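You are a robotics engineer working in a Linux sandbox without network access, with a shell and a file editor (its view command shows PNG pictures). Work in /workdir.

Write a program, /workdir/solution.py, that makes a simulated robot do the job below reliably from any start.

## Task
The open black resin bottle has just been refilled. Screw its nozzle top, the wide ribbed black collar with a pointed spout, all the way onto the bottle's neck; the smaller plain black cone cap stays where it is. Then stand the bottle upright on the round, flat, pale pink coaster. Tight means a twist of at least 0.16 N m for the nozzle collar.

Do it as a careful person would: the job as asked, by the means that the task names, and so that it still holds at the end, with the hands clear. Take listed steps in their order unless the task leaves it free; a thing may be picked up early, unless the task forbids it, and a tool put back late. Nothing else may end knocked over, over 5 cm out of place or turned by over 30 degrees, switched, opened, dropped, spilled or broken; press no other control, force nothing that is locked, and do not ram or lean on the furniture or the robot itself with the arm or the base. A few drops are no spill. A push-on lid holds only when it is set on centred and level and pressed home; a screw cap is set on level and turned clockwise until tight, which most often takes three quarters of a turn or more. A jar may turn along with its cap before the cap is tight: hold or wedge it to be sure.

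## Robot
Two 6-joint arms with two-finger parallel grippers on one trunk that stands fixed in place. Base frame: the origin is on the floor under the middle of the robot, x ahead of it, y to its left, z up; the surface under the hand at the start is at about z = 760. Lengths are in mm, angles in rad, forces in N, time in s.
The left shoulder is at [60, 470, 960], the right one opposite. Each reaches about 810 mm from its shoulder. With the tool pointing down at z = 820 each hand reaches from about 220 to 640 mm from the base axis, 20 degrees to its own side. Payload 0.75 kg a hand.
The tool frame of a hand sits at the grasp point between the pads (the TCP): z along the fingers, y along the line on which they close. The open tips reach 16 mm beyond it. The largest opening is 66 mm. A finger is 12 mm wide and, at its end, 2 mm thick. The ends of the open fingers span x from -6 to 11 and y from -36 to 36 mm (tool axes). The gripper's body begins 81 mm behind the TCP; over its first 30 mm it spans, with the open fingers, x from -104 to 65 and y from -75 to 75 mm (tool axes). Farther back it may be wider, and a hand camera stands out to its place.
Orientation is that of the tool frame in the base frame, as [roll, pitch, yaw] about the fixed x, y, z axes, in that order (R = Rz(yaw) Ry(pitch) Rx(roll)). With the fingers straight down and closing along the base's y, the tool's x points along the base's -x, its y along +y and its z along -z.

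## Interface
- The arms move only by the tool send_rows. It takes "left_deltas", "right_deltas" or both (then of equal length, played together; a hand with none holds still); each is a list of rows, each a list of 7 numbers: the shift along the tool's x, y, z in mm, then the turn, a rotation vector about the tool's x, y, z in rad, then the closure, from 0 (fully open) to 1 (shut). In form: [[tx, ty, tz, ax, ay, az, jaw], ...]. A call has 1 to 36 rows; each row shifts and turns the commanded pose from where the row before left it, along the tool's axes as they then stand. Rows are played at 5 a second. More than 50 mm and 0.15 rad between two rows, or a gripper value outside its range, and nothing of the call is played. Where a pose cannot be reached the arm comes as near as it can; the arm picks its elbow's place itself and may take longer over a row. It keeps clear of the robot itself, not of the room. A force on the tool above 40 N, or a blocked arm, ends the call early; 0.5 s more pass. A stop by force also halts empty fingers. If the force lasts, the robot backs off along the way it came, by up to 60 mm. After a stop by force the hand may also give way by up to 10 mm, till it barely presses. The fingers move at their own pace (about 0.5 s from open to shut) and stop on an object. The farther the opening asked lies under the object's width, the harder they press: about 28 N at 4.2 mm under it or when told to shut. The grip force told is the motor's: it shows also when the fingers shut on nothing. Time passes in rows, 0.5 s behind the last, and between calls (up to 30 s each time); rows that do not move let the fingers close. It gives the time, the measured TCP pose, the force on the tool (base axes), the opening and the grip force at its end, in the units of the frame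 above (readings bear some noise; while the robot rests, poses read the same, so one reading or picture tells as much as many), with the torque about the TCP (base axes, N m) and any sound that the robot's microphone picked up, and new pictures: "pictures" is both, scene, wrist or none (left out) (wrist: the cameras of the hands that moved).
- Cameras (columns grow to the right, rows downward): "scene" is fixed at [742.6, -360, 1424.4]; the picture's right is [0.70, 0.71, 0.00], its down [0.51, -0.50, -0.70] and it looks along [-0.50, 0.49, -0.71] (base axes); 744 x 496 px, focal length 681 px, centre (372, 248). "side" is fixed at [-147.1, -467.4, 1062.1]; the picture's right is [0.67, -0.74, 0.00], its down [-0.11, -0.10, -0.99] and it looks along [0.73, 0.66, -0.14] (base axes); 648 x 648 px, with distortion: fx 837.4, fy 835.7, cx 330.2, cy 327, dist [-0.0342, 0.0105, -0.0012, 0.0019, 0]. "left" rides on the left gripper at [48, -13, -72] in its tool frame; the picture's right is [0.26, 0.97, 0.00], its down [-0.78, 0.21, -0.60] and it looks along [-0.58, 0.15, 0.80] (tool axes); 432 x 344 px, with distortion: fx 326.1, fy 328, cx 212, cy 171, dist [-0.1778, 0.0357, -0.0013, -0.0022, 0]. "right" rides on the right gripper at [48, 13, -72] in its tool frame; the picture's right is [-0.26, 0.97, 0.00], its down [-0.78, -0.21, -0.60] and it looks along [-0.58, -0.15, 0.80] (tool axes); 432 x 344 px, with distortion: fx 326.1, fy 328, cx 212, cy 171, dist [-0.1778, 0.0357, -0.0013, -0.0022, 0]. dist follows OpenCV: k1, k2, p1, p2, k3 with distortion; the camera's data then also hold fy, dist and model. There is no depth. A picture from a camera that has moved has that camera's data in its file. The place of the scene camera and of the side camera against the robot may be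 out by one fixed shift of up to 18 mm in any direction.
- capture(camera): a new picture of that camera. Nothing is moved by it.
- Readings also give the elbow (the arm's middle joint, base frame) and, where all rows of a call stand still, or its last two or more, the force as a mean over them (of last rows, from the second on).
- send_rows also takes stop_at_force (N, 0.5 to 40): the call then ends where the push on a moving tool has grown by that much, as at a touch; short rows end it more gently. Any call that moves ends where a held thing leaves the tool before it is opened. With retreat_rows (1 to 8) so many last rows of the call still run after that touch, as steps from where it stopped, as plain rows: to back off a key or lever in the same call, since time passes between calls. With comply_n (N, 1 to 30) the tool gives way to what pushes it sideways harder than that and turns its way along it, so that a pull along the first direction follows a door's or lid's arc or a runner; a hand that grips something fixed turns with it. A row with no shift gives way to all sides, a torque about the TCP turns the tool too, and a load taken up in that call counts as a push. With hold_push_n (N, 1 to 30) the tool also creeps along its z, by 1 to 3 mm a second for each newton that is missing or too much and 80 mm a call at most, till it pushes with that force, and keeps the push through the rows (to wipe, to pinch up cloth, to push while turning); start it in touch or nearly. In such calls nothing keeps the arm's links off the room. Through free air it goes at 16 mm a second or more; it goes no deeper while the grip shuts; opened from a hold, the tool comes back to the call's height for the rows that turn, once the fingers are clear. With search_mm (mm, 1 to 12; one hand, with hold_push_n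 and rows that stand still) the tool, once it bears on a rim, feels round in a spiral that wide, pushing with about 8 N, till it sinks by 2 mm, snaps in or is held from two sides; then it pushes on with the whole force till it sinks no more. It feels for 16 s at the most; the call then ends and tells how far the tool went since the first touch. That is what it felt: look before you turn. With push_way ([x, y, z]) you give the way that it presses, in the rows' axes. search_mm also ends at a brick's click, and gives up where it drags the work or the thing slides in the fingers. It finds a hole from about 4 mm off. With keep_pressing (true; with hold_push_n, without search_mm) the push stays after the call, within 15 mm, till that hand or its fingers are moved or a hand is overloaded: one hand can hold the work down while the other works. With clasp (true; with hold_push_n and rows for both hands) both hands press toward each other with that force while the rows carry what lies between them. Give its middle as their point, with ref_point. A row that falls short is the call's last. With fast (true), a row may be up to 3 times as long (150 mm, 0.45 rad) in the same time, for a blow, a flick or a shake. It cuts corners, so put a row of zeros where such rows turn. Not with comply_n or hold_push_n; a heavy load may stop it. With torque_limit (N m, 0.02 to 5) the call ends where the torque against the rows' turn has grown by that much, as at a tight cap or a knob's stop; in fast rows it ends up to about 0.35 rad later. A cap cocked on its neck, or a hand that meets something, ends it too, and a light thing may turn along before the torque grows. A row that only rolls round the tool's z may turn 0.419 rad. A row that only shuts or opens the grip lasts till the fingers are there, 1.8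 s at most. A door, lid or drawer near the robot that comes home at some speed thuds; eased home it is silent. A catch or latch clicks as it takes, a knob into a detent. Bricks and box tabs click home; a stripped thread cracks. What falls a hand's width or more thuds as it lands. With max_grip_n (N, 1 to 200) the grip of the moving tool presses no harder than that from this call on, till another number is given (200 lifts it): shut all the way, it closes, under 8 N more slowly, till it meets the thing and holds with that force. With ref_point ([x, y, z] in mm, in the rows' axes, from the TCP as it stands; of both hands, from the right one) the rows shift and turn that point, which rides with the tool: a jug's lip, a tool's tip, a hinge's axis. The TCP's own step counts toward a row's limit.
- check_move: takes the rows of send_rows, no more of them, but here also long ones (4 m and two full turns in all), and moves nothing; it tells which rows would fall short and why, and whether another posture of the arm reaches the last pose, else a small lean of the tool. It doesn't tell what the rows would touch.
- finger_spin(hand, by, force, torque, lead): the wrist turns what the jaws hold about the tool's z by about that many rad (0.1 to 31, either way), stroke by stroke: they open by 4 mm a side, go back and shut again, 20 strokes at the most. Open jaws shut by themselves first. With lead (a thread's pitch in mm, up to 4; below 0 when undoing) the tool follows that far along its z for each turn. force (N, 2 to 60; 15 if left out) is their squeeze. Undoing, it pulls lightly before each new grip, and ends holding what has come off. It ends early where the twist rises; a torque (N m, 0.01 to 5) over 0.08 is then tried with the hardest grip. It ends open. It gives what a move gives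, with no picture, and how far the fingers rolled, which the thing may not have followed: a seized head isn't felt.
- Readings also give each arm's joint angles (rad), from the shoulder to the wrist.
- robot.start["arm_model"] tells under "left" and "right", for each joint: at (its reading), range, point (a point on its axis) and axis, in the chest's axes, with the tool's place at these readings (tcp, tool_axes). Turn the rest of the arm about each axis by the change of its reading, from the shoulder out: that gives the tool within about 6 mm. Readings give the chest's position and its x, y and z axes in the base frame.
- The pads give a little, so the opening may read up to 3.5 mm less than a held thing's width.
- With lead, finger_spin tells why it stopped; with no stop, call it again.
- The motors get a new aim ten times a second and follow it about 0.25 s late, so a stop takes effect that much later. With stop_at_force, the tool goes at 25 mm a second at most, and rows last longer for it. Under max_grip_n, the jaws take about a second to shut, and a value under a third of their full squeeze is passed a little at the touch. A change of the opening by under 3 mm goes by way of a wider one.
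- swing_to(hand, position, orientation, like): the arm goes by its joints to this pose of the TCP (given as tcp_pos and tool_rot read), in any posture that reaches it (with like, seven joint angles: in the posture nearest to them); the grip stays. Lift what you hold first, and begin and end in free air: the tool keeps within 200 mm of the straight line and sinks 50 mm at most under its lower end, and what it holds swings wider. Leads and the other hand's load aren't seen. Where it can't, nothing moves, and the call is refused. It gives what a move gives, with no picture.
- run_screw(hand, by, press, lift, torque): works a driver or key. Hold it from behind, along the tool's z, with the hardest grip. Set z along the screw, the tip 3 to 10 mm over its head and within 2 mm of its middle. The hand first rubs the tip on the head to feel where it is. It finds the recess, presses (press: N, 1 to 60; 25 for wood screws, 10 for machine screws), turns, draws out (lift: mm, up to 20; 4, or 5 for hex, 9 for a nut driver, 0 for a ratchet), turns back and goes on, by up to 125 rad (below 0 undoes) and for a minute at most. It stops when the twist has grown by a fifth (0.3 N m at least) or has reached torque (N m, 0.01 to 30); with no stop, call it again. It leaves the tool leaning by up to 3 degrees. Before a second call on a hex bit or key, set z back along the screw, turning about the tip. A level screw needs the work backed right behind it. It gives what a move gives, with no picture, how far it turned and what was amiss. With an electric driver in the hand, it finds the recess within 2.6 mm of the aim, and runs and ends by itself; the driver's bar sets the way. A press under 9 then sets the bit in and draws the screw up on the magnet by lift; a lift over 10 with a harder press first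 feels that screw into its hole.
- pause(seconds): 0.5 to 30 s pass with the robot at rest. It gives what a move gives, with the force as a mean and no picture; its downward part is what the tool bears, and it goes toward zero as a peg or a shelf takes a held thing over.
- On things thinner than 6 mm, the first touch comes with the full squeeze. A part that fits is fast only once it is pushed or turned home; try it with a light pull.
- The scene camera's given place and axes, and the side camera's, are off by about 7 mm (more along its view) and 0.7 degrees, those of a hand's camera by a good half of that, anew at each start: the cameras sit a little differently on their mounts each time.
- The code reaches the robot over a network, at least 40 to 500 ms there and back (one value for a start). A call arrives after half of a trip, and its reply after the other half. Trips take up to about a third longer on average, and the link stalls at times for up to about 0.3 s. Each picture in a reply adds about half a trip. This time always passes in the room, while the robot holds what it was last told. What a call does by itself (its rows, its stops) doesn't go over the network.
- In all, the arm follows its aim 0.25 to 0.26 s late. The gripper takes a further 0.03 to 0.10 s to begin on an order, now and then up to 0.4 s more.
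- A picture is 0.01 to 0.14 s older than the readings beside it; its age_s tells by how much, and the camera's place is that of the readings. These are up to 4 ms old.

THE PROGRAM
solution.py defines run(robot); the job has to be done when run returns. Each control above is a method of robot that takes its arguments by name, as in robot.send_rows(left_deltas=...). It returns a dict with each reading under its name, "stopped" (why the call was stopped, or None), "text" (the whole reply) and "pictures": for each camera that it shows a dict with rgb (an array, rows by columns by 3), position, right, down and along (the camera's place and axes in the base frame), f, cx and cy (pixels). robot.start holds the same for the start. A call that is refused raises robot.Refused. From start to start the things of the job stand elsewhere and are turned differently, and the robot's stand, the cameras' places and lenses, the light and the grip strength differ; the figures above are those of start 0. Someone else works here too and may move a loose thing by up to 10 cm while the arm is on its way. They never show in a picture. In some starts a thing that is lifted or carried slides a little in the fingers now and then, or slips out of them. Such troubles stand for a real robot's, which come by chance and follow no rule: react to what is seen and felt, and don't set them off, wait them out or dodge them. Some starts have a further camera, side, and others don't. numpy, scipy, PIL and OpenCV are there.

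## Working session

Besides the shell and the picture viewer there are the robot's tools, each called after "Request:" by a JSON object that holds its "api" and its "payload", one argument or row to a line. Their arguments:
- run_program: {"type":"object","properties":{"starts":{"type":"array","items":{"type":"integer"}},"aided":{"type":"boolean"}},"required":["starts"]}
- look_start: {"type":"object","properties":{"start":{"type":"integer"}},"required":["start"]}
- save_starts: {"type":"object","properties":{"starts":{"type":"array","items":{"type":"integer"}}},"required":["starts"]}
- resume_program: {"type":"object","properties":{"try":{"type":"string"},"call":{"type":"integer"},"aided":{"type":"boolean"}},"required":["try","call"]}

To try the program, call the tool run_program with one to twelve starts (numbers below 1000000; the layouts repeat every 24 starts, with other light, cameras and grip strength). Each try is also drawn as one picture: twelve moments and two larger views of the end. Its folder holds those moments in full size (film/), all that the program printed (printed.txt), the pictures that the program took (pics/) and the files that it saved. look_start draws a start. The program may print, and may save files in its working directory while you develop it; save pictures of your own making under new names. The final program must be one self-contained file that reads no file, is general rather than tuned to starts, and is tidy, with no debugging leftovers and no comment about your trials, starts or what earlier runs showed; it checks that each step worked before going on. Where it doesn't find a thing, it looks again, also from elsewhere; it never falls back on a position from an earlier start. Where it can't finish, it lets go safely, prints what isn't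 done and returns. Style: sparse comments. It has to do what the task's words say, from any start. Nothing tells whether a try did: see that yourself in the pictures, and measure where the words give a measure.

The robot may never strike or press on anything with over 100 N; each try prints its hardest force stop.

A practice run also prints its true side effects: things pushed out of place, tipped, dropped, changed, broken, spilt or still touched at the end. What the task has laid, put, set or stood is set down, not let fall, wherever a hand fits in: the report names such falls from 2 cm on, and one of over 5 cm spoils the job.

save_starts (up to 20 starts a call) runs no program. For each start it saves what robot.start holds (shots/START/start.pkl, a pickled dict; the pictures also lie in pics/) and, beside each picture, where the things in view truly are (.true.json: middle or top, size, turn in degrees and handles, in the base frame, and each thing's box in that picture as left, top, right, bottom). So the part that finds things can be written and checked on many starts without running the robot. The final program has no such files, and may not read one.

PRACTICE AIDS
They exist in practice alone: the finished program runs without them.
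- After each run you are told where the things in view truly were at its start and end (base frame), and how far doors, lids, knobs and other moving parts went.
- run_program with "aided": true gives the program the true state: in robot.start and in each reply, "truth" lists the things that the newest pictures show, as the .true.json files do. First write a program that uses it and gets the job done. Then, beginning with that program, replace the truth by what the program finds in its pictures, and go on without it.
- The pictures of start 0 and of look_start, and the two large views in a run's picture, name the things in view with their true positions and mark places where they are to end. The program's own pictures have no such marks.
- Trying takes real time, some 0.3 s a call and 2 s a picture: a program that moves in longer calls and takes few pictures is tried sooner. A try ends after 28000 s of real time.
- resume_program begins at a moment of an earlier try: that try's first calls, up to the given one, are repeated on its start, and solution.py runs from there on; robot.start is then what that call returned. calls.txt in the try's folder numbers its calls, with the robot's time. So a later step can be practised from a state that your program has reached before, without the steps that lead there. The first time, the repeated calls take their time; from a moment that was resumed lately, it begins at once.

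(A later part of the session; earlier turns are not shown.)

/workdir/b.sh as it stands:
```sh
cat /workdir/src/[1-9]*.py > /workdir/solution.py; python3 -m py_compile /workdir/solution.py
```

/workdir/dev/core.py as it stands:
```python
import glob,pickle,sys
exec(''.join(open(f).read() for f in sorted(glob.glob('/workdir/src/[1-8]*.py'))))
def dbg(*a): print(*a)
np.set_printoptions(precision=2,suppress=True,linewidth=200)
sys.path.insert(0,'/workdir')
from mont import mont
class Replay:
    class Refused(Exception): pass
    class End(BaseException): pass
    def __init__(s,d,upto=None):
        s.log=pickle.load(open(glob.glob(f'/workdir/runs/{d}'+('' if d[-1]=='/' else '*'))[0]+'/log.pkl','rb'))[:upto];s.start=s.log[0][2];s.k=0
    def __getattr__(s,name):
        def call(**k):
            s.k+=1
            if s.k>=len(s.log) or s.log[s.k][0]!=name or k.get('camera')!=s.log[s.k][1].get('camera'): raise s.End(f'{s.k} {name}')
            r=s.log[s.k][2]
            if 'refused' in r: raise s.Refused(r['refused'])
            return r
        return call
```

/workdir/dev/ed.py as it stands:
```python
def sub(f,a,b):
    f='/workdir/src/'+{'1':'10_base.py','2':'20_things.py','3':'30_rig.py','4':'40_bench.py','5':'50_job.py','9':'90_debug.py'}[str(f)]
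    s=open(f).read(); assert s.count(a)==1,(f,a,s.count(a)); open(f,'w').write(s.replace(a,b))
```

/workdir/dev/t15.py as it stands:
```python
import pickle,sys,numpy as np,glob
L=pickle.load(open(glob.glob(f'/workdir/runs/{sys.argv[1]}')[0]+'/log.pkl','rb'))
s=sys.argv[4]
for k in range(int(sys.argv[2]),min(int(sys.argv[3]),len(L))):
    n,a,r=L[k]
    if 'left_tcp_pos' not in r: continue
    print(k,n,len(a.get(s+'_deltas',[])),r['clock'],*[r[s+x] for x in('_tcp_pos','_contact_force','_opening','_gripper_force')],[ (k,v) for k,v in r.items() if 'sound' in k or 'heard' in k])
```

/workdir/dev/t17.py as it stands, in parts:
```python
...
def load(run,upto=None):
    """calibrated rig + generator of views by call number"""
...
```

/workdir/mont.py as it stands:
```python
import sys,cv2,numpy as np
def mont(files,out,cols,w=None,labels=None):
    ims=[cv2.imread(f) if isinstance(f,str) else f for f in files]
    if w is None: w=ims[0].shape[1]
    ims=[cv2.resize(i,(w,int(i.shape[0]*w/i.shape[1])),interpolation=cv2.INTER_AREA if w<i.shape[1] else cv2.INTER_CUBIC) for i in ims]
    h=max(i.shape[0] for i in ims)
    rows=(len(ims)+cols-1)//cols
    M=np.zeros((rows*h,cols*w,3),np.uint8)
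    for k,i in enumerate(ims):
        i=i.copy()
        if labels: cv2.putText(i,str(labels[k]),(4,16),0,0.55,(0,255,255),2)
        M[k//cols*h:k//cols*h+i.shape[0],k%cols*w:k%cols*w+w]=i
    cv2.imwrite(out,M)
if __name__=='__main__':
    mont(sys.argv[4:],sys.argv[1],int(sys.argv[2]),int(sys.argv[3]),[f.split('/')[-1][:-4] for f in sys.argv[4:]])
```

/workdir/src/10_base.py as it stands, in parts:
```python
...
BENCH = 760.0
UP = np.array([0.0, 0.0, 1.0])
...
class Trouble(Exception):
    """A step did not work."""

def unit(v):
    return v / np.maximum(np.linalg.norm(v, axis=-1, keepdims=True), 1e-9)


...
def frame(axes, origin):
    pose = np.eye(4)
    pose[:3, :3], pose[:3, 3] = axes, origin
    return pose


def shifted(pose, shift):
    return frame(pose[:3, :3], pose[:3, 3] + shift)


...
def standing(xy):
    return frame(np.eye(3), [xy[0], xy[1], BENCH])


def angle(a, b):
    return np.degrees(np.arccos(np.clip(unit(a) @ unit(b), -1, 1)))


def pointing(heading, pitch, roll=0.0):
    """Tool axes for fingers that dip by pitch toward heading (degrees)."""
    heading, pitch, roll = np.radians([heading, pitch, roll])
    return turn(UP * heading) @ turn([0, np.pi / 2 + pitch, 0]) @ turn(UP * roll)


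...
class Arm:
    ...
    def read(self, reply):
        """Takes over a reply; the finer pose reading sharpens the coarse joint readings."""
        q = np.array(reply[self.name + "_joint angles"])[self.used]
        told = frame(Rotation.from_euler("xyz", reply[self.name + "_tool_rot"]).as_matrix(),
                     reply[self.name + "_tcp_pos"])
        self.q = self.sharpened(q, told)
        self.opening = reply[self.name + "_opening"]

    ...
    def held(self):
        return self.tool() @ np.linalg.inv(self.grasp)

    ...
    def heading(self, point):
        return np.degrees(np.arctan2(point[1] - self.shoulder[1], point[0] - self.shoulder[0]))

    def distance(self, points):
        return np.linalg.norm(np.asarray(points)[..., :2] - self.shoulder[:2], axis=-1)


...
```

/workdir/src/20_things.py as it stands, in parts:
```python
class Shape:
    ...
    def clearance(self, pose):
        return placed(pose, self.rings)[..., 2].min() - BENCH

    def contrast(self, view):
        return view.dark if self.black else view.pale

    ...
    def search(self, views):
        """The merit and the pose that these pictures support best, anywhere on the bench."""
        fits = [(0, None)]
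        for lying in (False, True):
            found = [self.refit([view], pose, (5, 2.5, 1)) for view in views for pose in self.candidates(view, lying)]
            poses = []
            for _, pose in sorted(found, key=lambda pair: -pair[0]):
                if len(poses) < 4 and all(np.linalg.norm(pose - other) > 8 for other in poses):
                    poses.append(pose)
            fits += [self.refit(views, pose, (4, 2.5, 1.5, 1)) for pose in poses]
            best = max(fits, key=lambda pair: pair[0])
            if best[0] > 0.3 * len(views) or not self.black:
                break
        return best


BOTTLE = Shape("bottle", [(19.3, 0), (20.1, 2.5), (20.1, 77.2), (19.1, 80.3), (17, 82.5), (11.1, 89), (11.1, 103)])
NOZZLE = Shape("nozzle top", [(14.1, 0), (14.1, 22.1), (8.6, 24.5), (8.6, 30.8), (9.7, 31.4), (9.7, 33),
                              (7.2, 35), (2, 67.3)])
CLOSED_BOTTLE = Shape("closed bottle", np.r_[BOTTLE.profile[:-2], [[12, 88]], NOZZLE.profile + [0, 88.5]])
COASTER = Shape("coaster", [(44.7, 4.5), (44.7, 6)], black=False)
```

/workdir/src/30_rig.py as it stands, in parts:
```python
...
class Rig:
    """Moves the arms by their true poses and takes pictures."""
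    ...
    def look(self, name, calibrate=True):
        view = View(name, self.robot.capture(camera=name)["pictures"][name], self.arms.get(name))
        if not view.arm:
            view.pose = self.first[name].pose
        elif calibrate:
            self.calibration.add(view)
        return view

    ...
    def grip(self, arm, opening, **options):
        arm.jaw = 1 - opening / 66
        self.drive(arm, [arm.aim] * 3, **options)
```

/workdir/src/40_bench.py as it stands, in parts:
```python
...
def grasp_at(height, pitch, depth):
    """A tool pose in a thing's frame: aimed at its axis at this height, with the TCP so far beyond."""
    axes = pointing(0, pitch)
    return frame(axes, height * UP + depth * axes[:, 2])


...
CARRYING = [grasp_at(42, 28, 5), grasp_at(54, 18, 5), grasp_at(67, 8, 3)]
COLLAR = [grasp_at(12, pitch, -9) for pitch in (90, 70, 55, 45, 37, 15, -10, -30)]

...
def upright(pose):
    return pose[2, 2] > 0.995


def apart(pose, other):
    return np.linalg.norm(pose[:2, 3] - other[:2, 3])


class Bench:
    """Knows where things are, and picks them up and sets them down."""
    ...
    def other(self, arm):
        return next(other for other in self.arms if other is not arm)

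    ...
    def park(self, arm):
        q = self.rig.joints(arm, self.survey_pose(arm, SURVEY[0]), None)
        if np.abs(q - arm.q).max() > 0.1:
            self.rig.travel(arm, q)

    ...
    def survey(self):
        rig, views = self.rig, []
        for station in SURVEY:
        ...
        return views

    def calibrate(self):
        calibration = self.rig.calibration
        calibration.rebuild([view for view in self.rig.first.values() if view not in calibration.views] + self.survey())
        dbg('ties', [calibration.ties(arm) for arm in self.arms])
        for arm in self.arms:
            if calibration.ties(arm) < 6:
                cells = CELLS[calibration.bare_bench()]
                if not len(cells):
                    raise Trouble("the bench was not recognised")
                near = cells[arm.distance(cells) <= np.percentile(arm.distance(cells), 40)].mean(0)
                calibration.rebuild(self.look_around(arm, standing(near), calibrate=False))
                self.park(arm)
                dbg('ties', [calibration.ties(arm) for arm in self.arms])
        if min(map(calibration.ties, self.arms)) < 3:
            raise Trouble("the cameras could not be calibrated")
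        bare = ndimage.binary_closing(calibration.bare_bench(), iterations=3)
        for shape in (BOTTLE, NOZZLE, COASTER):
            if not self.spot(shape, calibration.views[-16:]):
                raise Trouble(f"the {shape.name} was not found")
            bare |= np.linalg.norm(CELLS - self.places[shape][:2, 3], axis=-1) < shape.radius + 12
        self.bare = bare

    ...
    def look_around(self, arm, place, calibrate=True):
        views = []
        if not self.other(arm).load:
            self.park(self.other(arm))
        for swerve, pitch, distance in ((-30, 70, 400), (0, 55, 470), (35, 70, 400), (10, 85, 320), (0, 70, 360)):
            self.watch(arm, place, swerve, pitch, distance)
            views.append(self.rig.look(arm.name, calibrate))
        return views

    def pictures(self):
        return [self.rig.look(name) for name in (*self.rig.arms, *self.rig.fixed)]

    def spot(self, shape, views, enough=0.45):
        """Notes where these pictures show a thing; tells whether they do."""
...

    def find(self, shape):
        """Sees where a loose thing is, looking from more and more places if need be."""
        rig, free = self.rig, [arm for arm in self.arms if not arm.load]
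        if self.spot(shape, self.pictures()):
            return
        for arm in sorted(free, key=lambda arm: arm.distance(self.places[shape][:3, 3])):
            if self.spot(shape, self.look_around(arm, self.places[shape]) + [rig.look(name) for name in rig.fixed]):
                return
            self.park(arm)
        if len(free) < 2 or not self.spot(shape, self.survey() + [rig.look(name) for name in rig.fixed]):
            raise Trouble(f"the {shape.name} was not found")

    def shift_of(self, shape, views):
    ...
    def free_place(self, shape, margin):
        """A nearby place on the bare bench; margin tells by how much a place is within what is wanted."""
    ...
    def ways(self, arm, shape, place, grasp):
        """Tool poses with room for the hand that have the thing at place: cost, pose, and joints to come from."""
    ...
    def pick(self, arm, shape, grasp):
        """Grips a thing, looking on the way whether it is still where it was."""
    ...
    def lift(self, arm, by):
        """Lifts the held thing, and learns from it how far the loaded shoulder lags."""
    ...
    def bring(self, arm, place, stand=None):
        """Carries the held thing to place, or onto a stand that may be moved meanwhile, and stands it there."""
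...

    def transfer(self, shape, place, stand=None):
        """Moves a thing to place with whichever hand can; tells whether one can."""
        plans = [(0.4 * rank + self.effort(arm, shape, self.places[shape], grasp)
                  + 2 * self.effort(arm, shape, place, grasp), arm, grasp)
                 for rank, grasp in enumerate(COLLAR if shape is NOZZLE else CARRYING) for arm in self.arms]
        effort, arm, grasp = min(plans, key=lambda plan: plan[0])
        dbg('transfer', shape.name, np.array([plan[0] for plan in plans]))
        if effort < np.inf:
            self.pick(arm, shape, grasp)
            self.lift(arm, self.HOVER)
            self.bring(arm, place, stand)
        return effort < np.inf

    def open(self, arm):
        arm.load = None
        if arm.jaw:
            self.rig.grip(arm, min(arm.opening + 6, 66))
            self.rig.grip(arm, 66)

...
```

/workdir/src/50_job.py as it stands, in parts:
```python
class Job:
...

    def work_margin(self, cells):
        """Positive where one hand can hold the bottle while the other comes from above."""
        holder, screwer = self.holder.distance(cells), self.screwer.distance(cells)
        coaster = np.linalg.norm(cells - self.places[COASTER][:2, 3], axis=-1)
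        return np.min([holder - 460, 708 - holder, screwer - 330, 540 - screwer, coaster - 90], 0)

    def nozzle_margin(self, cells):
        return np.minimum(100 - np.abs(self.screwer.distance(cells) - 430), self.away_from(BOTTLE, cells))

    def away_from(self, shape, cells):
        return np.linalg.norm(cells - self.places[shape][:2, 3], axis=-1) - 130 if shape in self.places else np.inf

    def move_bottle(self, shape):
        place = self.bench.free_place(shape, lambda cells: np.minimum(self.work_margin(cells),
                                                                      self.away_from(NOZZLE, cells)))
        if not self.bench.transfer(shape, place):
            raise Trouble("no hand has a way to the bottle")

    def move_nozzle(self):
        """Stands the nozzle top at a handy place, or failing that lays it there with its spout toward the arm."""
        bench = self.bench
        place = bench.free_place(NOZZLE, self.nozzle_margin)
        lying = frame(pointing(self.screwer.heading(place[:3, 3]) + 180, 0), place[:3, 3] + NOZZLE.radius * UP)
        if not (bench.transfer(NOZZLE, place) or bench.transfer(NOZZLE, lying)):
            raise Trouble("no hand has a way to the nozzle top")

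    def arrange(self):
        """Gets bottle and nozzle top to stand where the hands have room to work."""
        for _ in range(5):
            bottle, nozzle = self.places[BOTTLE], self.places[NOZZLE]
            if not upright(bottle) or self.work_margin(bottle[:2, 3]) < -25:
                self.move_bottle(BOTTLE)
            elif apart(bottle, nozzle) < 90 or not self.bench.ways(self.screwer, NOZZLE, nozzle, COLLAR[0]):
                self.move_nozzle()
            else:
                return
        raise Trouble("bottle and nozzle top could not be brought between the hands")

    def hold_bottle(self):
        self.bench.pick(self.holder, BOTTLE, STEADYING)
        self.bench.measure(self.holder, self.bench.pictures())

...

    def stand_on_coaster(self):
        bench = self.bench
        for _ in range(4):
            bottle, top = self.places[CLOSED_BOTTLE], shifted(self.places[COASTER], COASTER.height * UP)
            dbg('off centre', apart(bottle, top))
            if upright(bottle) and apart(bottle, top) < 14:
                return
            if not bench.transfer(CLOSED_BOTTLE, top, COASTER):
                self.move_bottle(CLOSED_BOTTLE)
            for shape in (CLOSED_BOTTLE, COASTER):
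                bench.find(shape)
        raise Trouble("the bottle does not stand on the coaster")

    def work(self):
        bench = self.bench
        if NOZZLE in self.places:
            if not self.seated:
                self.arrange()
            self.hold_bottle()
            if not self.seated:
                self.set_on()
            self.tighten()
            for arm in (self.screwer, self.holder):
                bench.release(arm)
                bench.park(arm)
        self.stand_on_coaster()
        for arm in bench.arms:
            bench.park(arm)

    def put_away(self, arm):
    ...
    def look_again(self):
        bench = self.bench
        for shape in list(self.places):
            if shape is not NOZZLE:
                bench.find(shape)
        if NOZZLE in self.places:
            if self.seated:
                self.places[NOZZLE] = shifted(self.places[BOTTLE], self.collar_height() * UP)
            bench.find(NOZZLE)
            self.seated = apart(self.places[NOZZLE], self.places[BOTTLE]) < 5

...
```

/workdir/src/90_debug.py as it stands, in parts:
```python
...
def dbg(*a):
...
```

```bash
cd /workdir && cut -c1-250 runs/019_start65/debug.txt | sed -n 1,60p; cd dev; python3 t15.py 019_start65 36 70 right; grep -E "^#1(4[89]|5|6)" ../runs/019_start71/debug.txt | cut -c1-250
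```

```text
#18 ties [7, 7]
#18 track bottle 0 False
#18 search bottle 5.698421756333135 (array([363.67, -41.09, 760.  ]), array([0., 0., 1.]), array([0.93, 0.04, 0.53, 0.03, 0.99, 0.  , 0.95, 0.01]))
#18 track nozzle top 0 False
#18 search nozzle top 7.188549408845274 (array([496.78, -71.13, 760.  ]), array([-0.,  0.,  1.]), array([0.97, 0.  , 0.94, 0.  , 0.98, 0.01, 0.75, 0.15]))
#18 track coaster 0 False
#18 search coaster 7.433333333333334 (array([403.32, 155.88, 760.  ]), array([0., 0., 1.]), array([0.78, 0.  , 0.65, 0.  , 0.92, 0.  , 0.5 , 0.  ]))
#18 choose bottle 13 (np.float64(0.01864221363349831), array([ 1.03,  0.64,  2.05, -0.02, -0.98,  0.02]))
#26 track bottle 2.8101093507900075 (array([363.53, -41.05, 760.  ]), array([ 0., -0.,  1.]), array([0.34, 0.01, 0.95, 0.01, 0.87, 0.04, 0.89, 0.06]))
#31 track bottle 1.9589808979486938 (array([363.69, -41.07, 760.  ]), array([0., 0., 1.]), array([0.42, 0.09, 0.66, 0.01, 0.63, 0.04, 0.67, 0.07]))
#32    settle left [ 1.41 -0.51  0.98 -0.21 -0.02 -0.02] [-4.68  3.68 -1.26 -5.36 -3.78  0.31]
#33    settle left [ 0.4  -0.78 -0.51  0.12 -0.07  0.2 ] [-1.75  5.6  -4.07  2.88 -0.57 -6.12]
#34 closed bottle 38.9 25.0
#38 measure bottle [ 1.87  1.84  0.02  1.64  1.84 -0.32 -1.4 ] change [ 0.06  0.06 -0.1   0.02  0.01  0.  ] [363.59 -40.98 759.97] [ 0.02 -0.  ]
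#38 choose nozzle top 35 (np.float64(0.05548107027721984), array([0.74, 1.05, 0.53, 0.03, 1.53, 0.3 ]))
#44 track nozzle top 2.9163678541517606 (array([496.82, -71.09, 760.  ]), array([0., 0., 1.]), array([0.59, 0.04, 0.86, 0.  , 0.97, 0.  , 0.57, 0.  ]))
#49 track nozzle top 2.4811858279294854 (array([496.89, -70.85, 760.  ]), array([0., 0., 1.]), array([0.62, 0.04, 0.82, 0.  , 0.89, 0.  , 0.23, 0.  ]))
#50    settle right [-1.58 -0.43 -3.31 -0.25  0.15 -0.31] [-0.23  4.33 11.57 -2.89 -8.95  4.39]
#51    settle right [ 0.46 -1.86 -2.19 -0.1   0.24  0.09] [-4.15  6.65 10.63 -0.92 -7.64 -3.37]
#52    settle right [-1.36 -1.52 -3.73 -0.54  0.51  0.08] [-2.34 14.76  3.   -2.68  2.43 -1.69]
#53    settle right [-0.02 -0.31  1.05  0.15  0.04  0.1 ] [-3.53  3.35 13.99  0.4  -6.9  -4.28]
#54 closed nozzle top 26.9 25.2
  #55 send_rows 113.5 {'stopped': 'stopped in row 6 (right hand): the force on the tool passed its limit at 40 N (the readings are from after the stop); the commande', 'stops so far': '1, the hardest at 40 N'}
#55 TROUBLE the right hand was stopped: stopped in row 6 (right hand): the force on the tool passed its limit at 40 N (the readings are from after the stop); the commanded pose is now the measured one
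  #56 send_rows 115.8 {'stopped': 'stopped in row 8 (right hand): the force on the tool passed its limit at 40 N (the readings are from after the stop); the commande', 'stops so far': '2, the hardest at 40 N'}
  #57 send_rows 117.1 {'stops so far': '2, the hardest at 40 N'}
#57 free place [ 463. -126.] 0.08131755900512871
#61 measure nozzle top [ 1.2   0.21 -1.51 -0.02  0.29 -0.62 -0.52] change [-0.87 -0.09 -2.67 -0.28  0.11  0.01] [522.67 -48.68 952.75] [-12.38 -11.51]
#61 choose nozzle top 34 (np.float64(0.13656152279049266), array([ 0.7 ,  0.72,  1.18,  0.02,  1.21, -0.92]))
#61 carry 0 51.05412065008068
  #62 send_rows 123.0 {'stopped': 'stopped in row 4 (right hand): the force on the tool passed its limit at 40 N (the readings are from after the stop); the commande', 'stops so far': '3, the hardest at 40 N'}
  #63 send_rows 131.0 {'stops so far': '3, the hardest at 40 N'}
  #64 send_rows 137.5 {'stops so far': '3, the hardest at 40 N'}
  #65 send_rows 138.9 {'stops so far': '3, the hardest at 40 N'}
  #66 send_rows 140.4 {'stops so far': '3, the hardest at 40 N'}
  #67 send_rows 142.7 {'stops so far': '3, the hardest at 40 N'}
  #68 send_rows 144.4 {'stops so far': '3, the hardest at 40 N'}
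  #69 swing_to 146.4 {'stops so far': '3, the hardest at 40 N'}
  #70 send_rows 147.5 {'stops so far': '3, the hardest at 40 N'}
  #71 send_rows 149.0 {'stops so far': '3, the hardest at 40 N'}
  #72 send_rows 150.6 {'stops so far': '3, the hardest at 40 N'}
  #73 send_rows 152.5 {'stops so far': '3, the hardest at 40 N'}
  #74 send_rows 154.2 {'stops so far': '3, the hardest at 40 N'}
  #75 swing_to 157.9 {'stops so far': '3, the hardest at 40 N'}
  #76 send_rows 159.1 {'stops so far': '3, the hardest at 40 N'}
#80 track bottle 1.7028641239216036 (array([362.65, -40.72, 760.  ]), array([0., 0., 1.]), array([0.  , 0.  , 0.04, 0.  , 0.92, 0.05, 0.94, 0.05]))
#84 track coaster 2.283333333333333 (array([403.15, 156.08, 760.  ]), array([ 0., -0.,  1.]), array([0.6 , 0.  , 0.  , 0.  , 0.95, 0.  , 0.73, 0.  ]))
#88 track nozzle top -0.7206106870229008 (array([520.26, -46.  , 760.01]), array([ 0.13, -0.14,  0.98]), array([0.  , 0.  , 0.15, 0.02, 0.  , 1.  , 0.  , 0.7 ]))
#88 search nozzle top 0.1961425302386401 (array([ 618.91, -282.05,  773.69]), array([ 0.98, -0.2 , -0.05]), array([0.  , 0.  , 0.41, 0.  , 0.29, 0.25, 0.  , 0.  ]))
  #89 swing_to 179.2 {'stops so far': '3, the hardest at 40 N'}
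  #90 send_rows 180.3 {'stops so far': '3, the hardest at 40 N'}
  #92 swing_to 184.2 {'stops so far': '3, the hardest at 40 N'}
  #93 send_rows 185.3 {'stops so far': '3, the hardest at 40 N'}
  #95 swing_to 189.3 {'stops so far': '3, the hardest at 40 N'}
  #96 send_rows 190.4 {'stops so far': '3, the hardest at 40 N'}
  #98 swing_to 194.1 {'stops so far': '3, the hardest at 40 N'}
  #99 send_rows 195.2 {'stops so far': '3, the hardest at 40 N'}
  #101 swing_to 198.9 {'stops so far': '3, the hardest at 40 N'}
  #102 send_rows 200.0 {'stops so far': '3, the hardest at 40 N'}
#105 track nozzle top -2.8000000000000003 (array([522.37, -53.03, 759.92]), array([-0.05,  0.05,  1.  ]), array([0.  , 1.  , 0.03, 0.86, 0.  , 1.  , 0.  , 0.71]))
39 swing_to 0 88.8 [502.9, -61.8, 981.7] [-25.5, -22.2, -9.2] 66.0 0.0 []
40 send_rows 8 91.1 [498.8, -66.9, 854.9] [-7.3, -6.0, 2.9] 66.0 0.1 []
45 send_rows 8 96.7 [498.3, -67.0, 788.8] [6.5, 5.5, 5.2] 66.0 0.0 []
50 send_rows 9 102.4 [496.7, -67.0, 779.0] [6.0, 6.1, 4.3] 66.0 0.0 []
51 send_rows 9 105.0 [498.7, -68.5, 780.1] [8.2, 6.1, 4.6] 66.0 0.0 []
52 send_rows 9 107.6 [496.9, -68.1, 778.5] [-25.8, -24.6, 2.3] 66.0 0.1 []
53 send_rows 9 110.1 [498.3, -66.9, 783.4] [-1.7, -2.7, 3.4] 66.0 0.0 []
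54 send_rows 3 111.7 [497.6, -67.4, 781.7] [-6.8, -6.6, 5.6] 26.9 25.2 []
55 send_rows 9 113.5 [499.4, -65.8, 792.4] [-10.7, -8.7, -0.3] 26.9 25.0 []
56 send_rows 9 115.8 [517.7, -50.7, 928.0] [-25.2, -23.0, -7.8] 26.9 24.5 []
57 send_rows 3 117.1 [518.6, -49.6, 972.0] [2.2, 1.8, -7.6] 26.9 24.7 []
62 send_rows 30 123.0 [518.0, -51.1, 975.8] [-21.4, -20.8, -8.9] 26.9 24.9 []
63 send_rows 36 131.0 [522.6, -44.2, 886.1] [4.0, 3.0, 6.7] 26.9 25.7 []
64 send_rows 29 137.5 [523.9, -42.1, 798.3] [-5.3, -5.3, 5.4] 26.9 25.5 []
65 send_rows 3 138.9 [524.2, -42.0, 798.1] [0.8, -1.3, 4.9] 32.9 0.3 []
66 send_rows 3 140.4 [522.9, -43.1, 795.9] [-19.0, -16.5, 2.7] 65.9 0.1 []
67 send_rows 8 142.7 [520.6, -45.3, 875.1] [21.4, 18.4, -3.6] 65.9 0.0 []
68 send_rows 5 144.4 [527.1, -39.2, 994.0] [6.6, 5.5, -5.0] 65.9 0.1 []
69 swing_to 0 146.4 [302.5, -293.7, 1017.8] [13.1, 10.3, 2.9] 65.9 0.1 []
#148 off centre 182.58539396872982
#148 transfer closed bottle [1.46 4.28 1.86 2.39 2.26 2.81]
#148 choose closed bottle 15 (np.float64(0.003521196692857064), array([ 1.02,  0.54,  1.98,  0.01, -0.47,  0.01]))
#156 track closed bottle 2.73393800405603 (array([364.17, -23.9 , 760.  ]), array([ 0., -0.,  1.]), array([0.58, 0.08, 0.8 , 0.01, 0.77, 0.  , 0.85, 0.04]))
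#156 TROUBLE the closed bottle has moved
#166 track coaster 2.1333333333333333 (array([359.11, 159.27, 760.  ]), array([ 0., -0.,  1.]), array([0.48, 0.  , 0.  , 0.  , 0.95, 0.  , 0.7 , 0.  ]))
```

View /workdir/runs/019_start65/film.png

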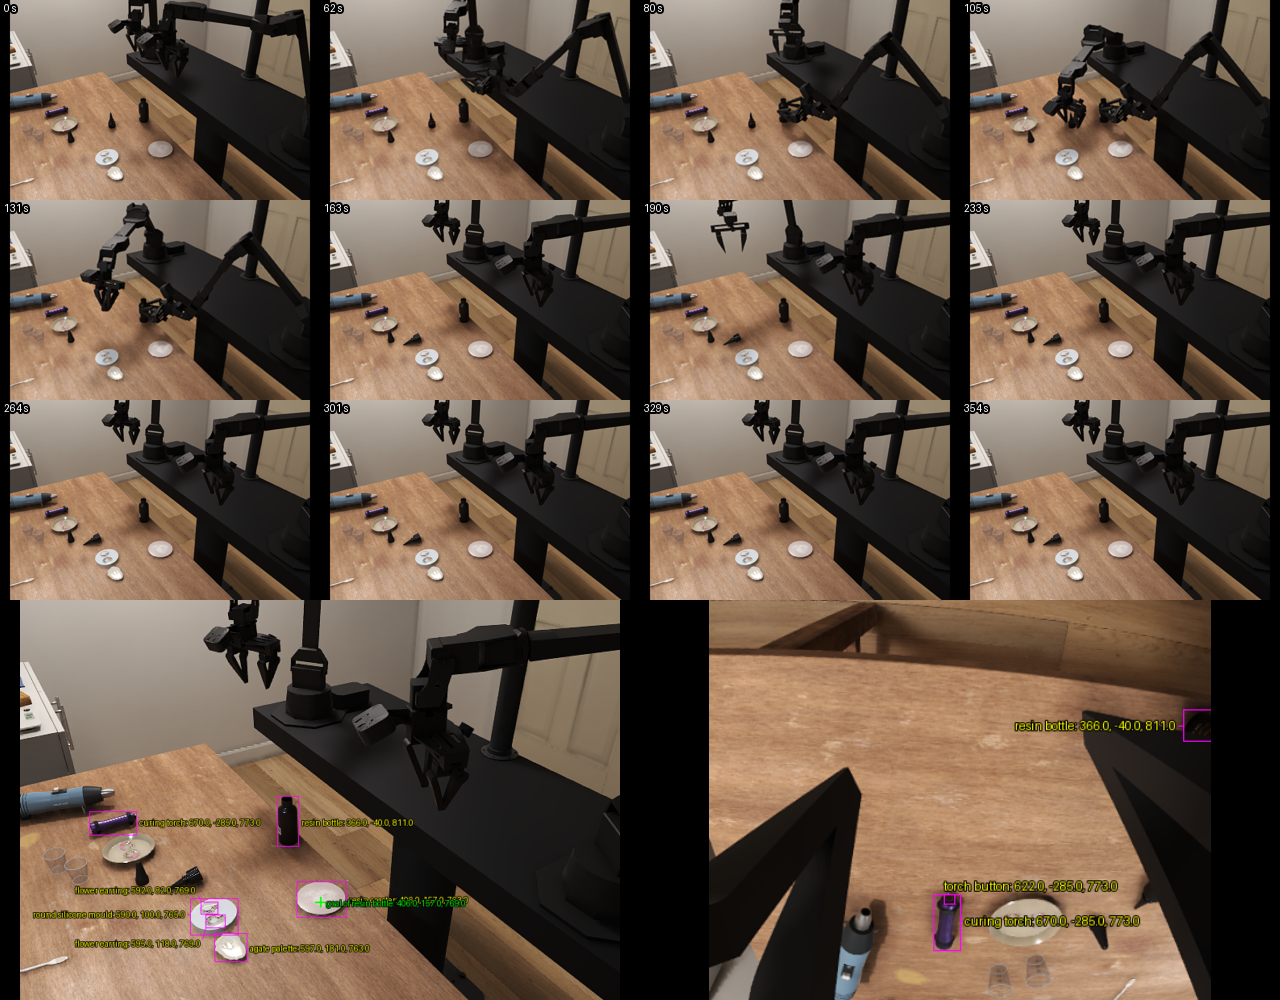

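```bash
cd /workdir/dev && python3 - <<'E'
from ed import sub
sub(1,"return q if inside.all() and q[2] > 0.4 else None","return q if inside.all() and q[2] > self.LEAST_BEND else None")
sub(1,'''    PLAY = np.array([3.5, 38, 12, 4, 7, 6]) / 1000
''','''    PLAY = np.array([3.5, 38, 12, 4, 7, 6]) / 1000
    # With a straighter elbow, joint friction reads as a force that stops the arm.
    LEAST_BEND = 0.72
''')
E
grep "search nozzle" ../runs/019_start65/debug.txt | tail -2 | cut -c1-200
cat > t24.py <<'E'
import pickle,glob,numpy as np
pts=[]
for f in glob.glob('/workdir/runs/01[6-9]*/log.pkl'):
    for n,a,r in pickle.load(open(f,'rb')):
        for s in ('left','right'):
            if s+'_joint angles' in r: pts.append((r[s+'_joint angles'][3],abs(r[s+'_joint angles'][5]),np.linalg.norm(r[s+'_contact_force'])))
p=np.array(pts)
for lo in np.arange(0.4,1.6,0.1):
    m=(p[:,0]>=lo)&(p[:,0]<lo+.1)
    if m.any(): print('q3 %.1f'%lo,m.sum(),np.percentile(p[m,2],[50,90,100]).round())
for lo in np.arange(0.,.6,0.1):
    m=(p[:,1]>=lo)&(p[:,1]<lo+.1)
    if m.any(): print('q5 %.1f'%lo,m.sum(),np.percentile(p[m,2],[50,90,100]).round())
st=pickle.load(open('/workdir/shots/0/start.pkl','rb'));print(st['arm_model']['right']['range'])
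E
python3 t24.py
```

```text
#88 search nozzle top 0.1961425302386401 (array([ 618.91, -282.05,  773.69]), array([ 0.98, -0.2 , -0.05]), array([0.  , 0.  , 0.41, 0.  , 0.29, 0.25, 0.  , 0.  ]))
#105 search nozzle top 5.131963489688353 (array([570.38, -11.59, 779.85]), array([ 0.96, -0.06, -0.28]), array([0.98, 0.  , 0.95, 0.  , 0.65, 0.06, 0.  , 0.  ]))
q3 0.4 14 [19. 30. 31.]
q3 0.5 33 [12. 33. 35.]
q3 0.6 39 [13. 29. 36.]
q3 0.7 2 [14. 26. 28.]
q3 0.8 43 [10. 23. 31.]
q3 0.9 196 [10. 23. 29.]
q3 1.0 312 [ 9. 23. 27.]
q3 1.1 302 [ 8. 21. 27.]
q3 1.2 484 [ 6. 19. 27.]
q3 1.3 356 [ 6. 20. 26.]
q3 1.4 501 [ 5. 17. 25.]
q3 1.5 272 [ 6. 17. 23.]
q3 1.6 239 [ 8. 19. 22.]
q5 0.1 50 [19. 22. 24.]
q5 0.2 71 [17. 23. 26.]
q5 0.3 101 [11. 20. 25.]
q5 0.4 231 [ 9. 19. 21.]
q5 0.5 153 [15. 19. 22.]
[[-3.05433, 3.05433], [-1.81514, 1.22173], [0.0, 0.0], [0.03491, 3.10669], [-3.05433, 3.05433], [-1.8326, 2.19911], [-3.05433, 3.05433]]
```

```bash
cd /workdir/dev && sed -i 's/LEAST_BEND = 0.72/LEAST_BEND = 0.78/' ../src/10_base.py && cat > t16.py <<'E'
from core import *
import time
R=Replay('007');rig=Rig(R);B=Bench(rig);L,Rr=B.arms
print(L.shoulder)
def lying(shape,p,h,dip):
    pl=frame(pointing(h,dip),[*p,BENCH]); return shifted(pl,-shape.clearance(pl)*UP)
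P=(30,24,0,-15,-30)
gs=[grasp_at(15,p,-9) for p in P]
which=sys.argv[1]
if which=='a':
  for d in (340,400,460,520,580,640,700):
    p=Rr.shoulder[:2]+d*unit(np.array([370,300.]));h0=Rr.heading(p)
    print(d,[ (h,''.join(str(k) for k,g in enumerate(gs) if B.ways(Rr,NOZZLE,lying(NOZZLE,p,h0+h,15),g))) for h in (0,30,60,90,120,150,165,180,210,270,330)],
     'stand',[(t,''.join(str(k) for k,g in enumerate(gs[:2]) if B.ways(Rr,NOZZLE,lying(NOZZLE,p,h0,t-90),g))) for t in (8,12,16)],flush=True)
else:
  for d in (340,400,460,520,580,640,700):
    p=Rr.shoulder[:2]+d*unit(np.array([370,300.]));h0=Rr.heading(p)
    print(d,[ (h,''.join(str(k) for k,g in enumerate(CARRYING) if B.ways(Rr,CLOSED_BOTTLE,lying(CLOSED_BOTTLE,p,h0+h,0),g))) for h in (0,30,60,90,120,150,165,180,210,270,330)],
     'stand',''.join(str(k) for k,g in enumerate(CARRYING) if B.ways(Rr,CLOSED_BOTTLE,standing(p),g)),flush=True)
E
python3 t16.py a > /tmp/a & python3 t16.py b > /tmp/b; wait; cat /tmp/a /tmp/b
```

```text
[ 60.1 470.  960. ]
340 [(0, '01234'), (30, '01234'), (60, '01234'), (90, '01234'), (120, '01234'), (150, '01234'), (165, '01234'), (180, '01234'), (210, '01234'), (270, '01234'), (330, '01234')] stand [(8, '01'), (12, '01'), (16, '01')]
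400 [(0, '1234'), (30, '01234'), (60, '01234'), (90, '01234'), (120, '01234'), (150, '01234'), (165, '01234'), (180, '01234'), (210, '01234'), (270, '01234'), (330, '01234')] stand [(8, '01'), (12, '01'), (16, '01')]
460 [(0, '234'), (30, '234'), (60, '01234'), (90, '01234'), (120, '01234'), (150, '01234'), (165, '01234'), (180, '01234'), (210, '01234'), (270, '01234'), (330, '234')] stand [(8, '01'), (12, '01'), (16, '01')]
520 [(0, '34'), (30, '234'), (60, '234'), (90, '01234'), (120, '01234'), (150, '01234'), (165, '01234'), (180, '01234'), (210, '01234'), (270, '01234'), (330, '234')] stand [(8, '01'), (12, '01'), (16, '01')]
580 [(0, '4'), (30, '34'), (60, '34'), (90, '01234'), (120, '0123'), (150, '0123'), (165, '0123'), (180, '0123'), (210, '0123'), (270, '01234'), (330, '34')] stand [(8, '01'), (12, '01'), (16, '01')]
640 [(0, ''), (30, ''), (60, ''), (90, ''), (120, '012'), (150, '012'), (165, '012'), (180, '012'), (210, '012'), (270, ''), (330, '')] stand [(8, '01'), (12, '01'), (16, '01')]
700 [(0, ''), (30, ''), (60, ''), (90, ''), (120, ''), (150, '01'), (165, '01'), (180, '01'), (210, '01'), (270, ''), (330, '')] stand [(8, '01'), (12, '01'), (16, '01')]
[ 60.1 470.  960. ]
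340 [(0, '012'), (30, '012'), (60, '012'), (90, '012'), (120, '012'), (150, '012'), (165, '012'), (180, '012'), (210, '012'), (270, '012'), (330, '012')] stand 012
400 [(0, '012'), (30, '012'), (60, '012'), (90, '012'), (120, '012'), (150, '012'), (165, '012'), (180, '012'), (210, '012'), (270, '012'), (330, '012')] stand 012
460 [(0, '2'), (30, '12'), (60, '012'), (90, '012'), (120, '012'), (150, '012'), (165, '012'), (180, '012'), (210, '012'), (270, '012'), (330, '12')] stand 012
520 [(0, ''), (30, ''), (60, '12'), (90, '012'), (120, '012'), (150, '012'), (165, '012'), (180, '012'), (210, '012'), (270, '012'), (330, '')] stand 012
580 [(0, ''), (30, ''), (60, ''), (90, '012'), (120, '012'), (150, '012'), (165, '012'), (180, '012'), (210, '012'), (270, '012'), (330, '')] stand 012
640 [(0, ''), (30, ''), (60, ''), (90, ''), (120, '012'), (150, '012'), (165, '012'), (180, '012'), (210, '012'), (270, ''), (330, '')] stand 012
700 [(0, ''), (30, ''), (60, ''), (90, ''), (120, ''), (150, '0'), (165, '01'), (180, '0'), (210, '0'), (270, ''), (330, '')] stand 012
```

```bash
cd /workdir/dev && python3 - <<'E'
from ed import sub
sub(2,'''    def contrast(self, view):''','''    def resting(self, place, axes):
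        pose = frame(axes, place[:3, 3] - 0.35 * self.height * axes[:, 2])
        return shifted(pose, -self.clearance(pose) * UP)

    def contrast(self, view):''')
sub(4,'COLLAR = [grasp_at(12, pitch, -9) for pitch in (90, 70, 55, 45, 37, 15, -10, -30)]','COLLAR = [grasp_at(12 if pitch > 60 else 15, pitch, -9) for pitch in (90, 70, 55, 42, 30, 5, -15, -30, -42)]')
s=open('/workdir/src/40_bench.py').read()
a=s.index('    def transfer(self'); b=s.index('    def open(self')
s=s[:a]+'''    def transfer(self, shape, places, stand=None):
        """Moves a thing to the first of these places that a hand can take it to; tells whether there is one."""
        picks = [(0.4 * rank + self.effort(arm, shape, self.places[shape], grasp), arm, grasp)
                 for rank, grasp in enumerate(COLLAR if shape is NOZZLE else CARRYING) for arm in self.arms]
        for place in places:
            plans = [(effort if effort == np.inf else effort + 2 * self.effort(arm, shape, place, grasp), arm, grasp)
                     for effort, arm, grasp in picks]
            effort, arm, grasp = min(plans, key=first)
            dbg('transfer', shape.name, place[:3, 3], place[:3, 2], np.array([plan[0] for plan in picks]), np.array([plan[0] for plan in plans]))
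            if effort < np.inf:
                self.pick(arm, shape, grasp)
                self.lift(arm, self.HOVER)
                self.bring(arm, place, stand)
                return True
        return False

'''+s[b:]
open('/workdir/src/40_bench.py','w').write(s)
s=open('/workdir/src/50_job.py').read()
a=s.index('    def work_margin(self'); b=s.index('    def hold_bottle(self')
s=s[:a]+'''    def work_margin(self, cells):
        """Positive where one hand can hold the bottle while the other comes from above."""
        holder, screwer = self.holder.distance(cells), self.screwer.distance(cells)
        coaster = np.linalg.norm(cells - self.places[COASTER][:2, 3], axis=-1)
        return np.min([holder - 460, 708 - holder, screwer - 330, 540 - screwer, coaster - 90], 0)

    def nozzle_margin(self, cells):
        return 100 - np.abs(self.screwer.distance(cells) - 430)

    def relay_margin(self, cells):
        return np.minimum(520 - self.holder.distance(cells), 710 - self.screwer.distance(cells))

    def targets(self, shape):
        """Where a thing is wanted; after that, places and attitudes that are a step on the way there."""
        axis = self.places[shape][:3, 2]
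        for margin in (self.nozzle_margin if shape is NOZZLE else self.work_margin, self.relay_margin):
            place = self.bench.free_place(shape, margin)
            yield place
            for swerve, pitch in ((0, -78), (180, angle(axis, UP) - 90)) if axis[2] < 0.5 else ():
                for arm in (self.screwer, self.holder):
                    yield shape.resting(place, pointing(arm.heading(place[:3, 3]) + swerve, pitch))

    def move(self, shape):
        if not self.bench.transfer(shape, self.targets(shape)):
            raise Trouble(f"no hand has a way to the {shape.name}")
        self.bench.find(shape)

    def arrange(self):
        """Gets bottle and nozzle top to stand where the hands have room to work."""
        for _ in range(6):
            bottle, nozzle = self.places[BOTTLE], self.places[NOZZLE]
            if not upright(bottle) or self.work_margin(bottle[:2, 3]) < -25:
                self.move(BOTTLE)
            elif upright(nozzle) and apart(bottle, nozzle) > 90 and self.bench.ways(self.screwer, NOZZLE, nozzle, COLLAR[0]):
                return
            else:
                self.move(NOZZLE)
        raise Trouble("bottle and nozzle top could not be brought between the hands")

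'''+s[b:]
a=s.index('    def stand_on_coaster(self'); b=s.index('    def work(self')
s=s[:a]+'''    def stand_on_coaster(self):
        bench = self.bench
        for _ in range(5):
            bench.find(CLOSED_BOTTLE, COASTER)
            bottle, top = self.places[CLOSED_BOTTLE], shifted(self.places[COASTER], COASTER.height * UP)
            dbg('off centre', apart(bottle, top))
            if upright(bottle) and apart(bottle, top) < 14:
                return
            if not bench.transfer(CLOSED_BOTTLE, [top], COASTER):
                self.move(CLOSED_BOTTLE)
            for arm in bench.arms:
                bench.park(arm)
        raise Trouble("the bottle does not stand on the coaster")

'''+s[b:]
s=s.replace('''        self.stand_on_coaster()
        for arm in bench.arms:
            bench.park(arm)
''','''        self.stand_on_coaster()
''')
s=s.replace('''        for shape in list(self.places):
            if shape is not NOZZLE:
                bench.find(shape)
''','''        bench.find(*(shape for shape in self.places if shape is not NOZZLE))
''')
open('/workdir/src/50_job.py','w').write(s)
sub(4,'''    def find(self, shape):
        """Sees where a loose thing is, looking from more and more places if need be."""
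        rig, free = self.rig, [arm for arm in self.arms if not arm.load]
        if self.spot(shape, self.pictures()):
            return
        for arm in sorted(free, key=lambda arm: arm.distance(self.places[shape][:3, 3])):
            if self.spot(shape, self.look_around(arm, self.places[shape]) + [rig.look(name) for name in rig.fixed]):
                return
            self.park(arm)
        if len(free) < 2 or not self.spot(shape, self.survey() + [rig.look(name) for name in rig.fixed]):
            raise Trouble(f"the {shape.name} was not found")
''','''    def further_pictures(self, place):
        for arm in sorted(self.arms, key=lambda arm: arm.distance(place[:3, 3])):
            yield self.look_around(arm, place) + [self.rig.look(name) for name in self.rig.fixed]
        yield self.survey()

    def find(self, *shapes):
        """Sees where loose things are, looking from more and more places if need be."""
        views = self.pictures()
        for shape in shapes:
            if not (self.spot(shape, views)
                    or any(self.spot(shape, more) for more in self.further_pictures(self.places[shape]))):
                raise Trouble(f"the {shape.name} was not found")
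''')
sub(4,'''        views = []
        if not self.other(arm).load:
            self.park(self.other(arm))
        for swerve''','''        views = []
        self.park(self.other(arm))
        for swerve''')
sub(4,'''            views.append(self.rig.look(arm.name, calibrate))
        return views
''','''            views.append(self.rig.look(arm.name, calibrate))
        self.park(arm)
        return views
''')
sub(4,'''calibrate=False))
                self.park(arm)
''','''calibrate=False))
''')
sub(1,'''def unit(v):''','''def first(entry):
    return entry[0]


def unit(v):''')
import re
for f in ('20_things','40_bench'):
    s=open(f'/workdir/src/{f}.py').read()
    s=re.sub(r'key=lambda (pair|way|fit|plan): \1\[0\]','key=first',s)
    s=s.replace('sorted(found, key=lambda pair: -pair[0])','sorted(found, key=first, reverse=True)')
    open(f'/workdir/src/{f}.py','w').write(s)
E
grep -n "key=" ../src/*.py | cut -c1-170
cat > inject.py <<'E'
def _which():
    return [tuple(round(v) for v in t['centre'][:2]) for t in _L.start.get('truth') or [] if t['name']=='resin bottle']
_m = Bench.measure; _n = [0]
def _measure(self, arm, views):
    if arm.load is NOZZLE and arm.held()[2, 3] > BENCH + 100 and _n[0] < 1 and _which() and _which()[0] not in ((367, -40),):
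        _n[0] += 1; dbg('INJECT drop'); self.rig.grip(arm, 36); self.rig.grip(arm, 0)
    return _m(self, arm, views)
Bench.measure = _measure
E
cd ..; sh b.sh
```

```text
../src/10_base.py:323:        for other in sorted(others, key=lambda o: -np.count_nonzero((o.bare & view.bare)[::8, ::8])):
../src/20_things.py:153:                for peak in sorted(peaks, key=lambda peak: -score[peak])[:4]]
../src/20_things.py:162:        return max(((weight * self.merit(views, fit), fit) for weight, fit in fits), key=first)
../src/20_things.py:170:            for _, pose in sorted(found, key=first, reverse=True):
../src/20_things.py:174:            best = max(fits, key=first)
../src/40_bench.py:147:        for arm in sorted(self.arms, key=lambda arm: arm.distance(place[:3, 3])):
../src/40_bench.py:211:        dbg('choose', shape.name, len(ways), min(ways, key=first)[::2])
../src/40_bench.py:212:        return min(ways, key=first)[1:]
../src/40_bench.py:261:        merit, pose = max(fits, key=first)
../src/40_bench.py:335:            effort, arm, grasp = min(plans, key=first)
```

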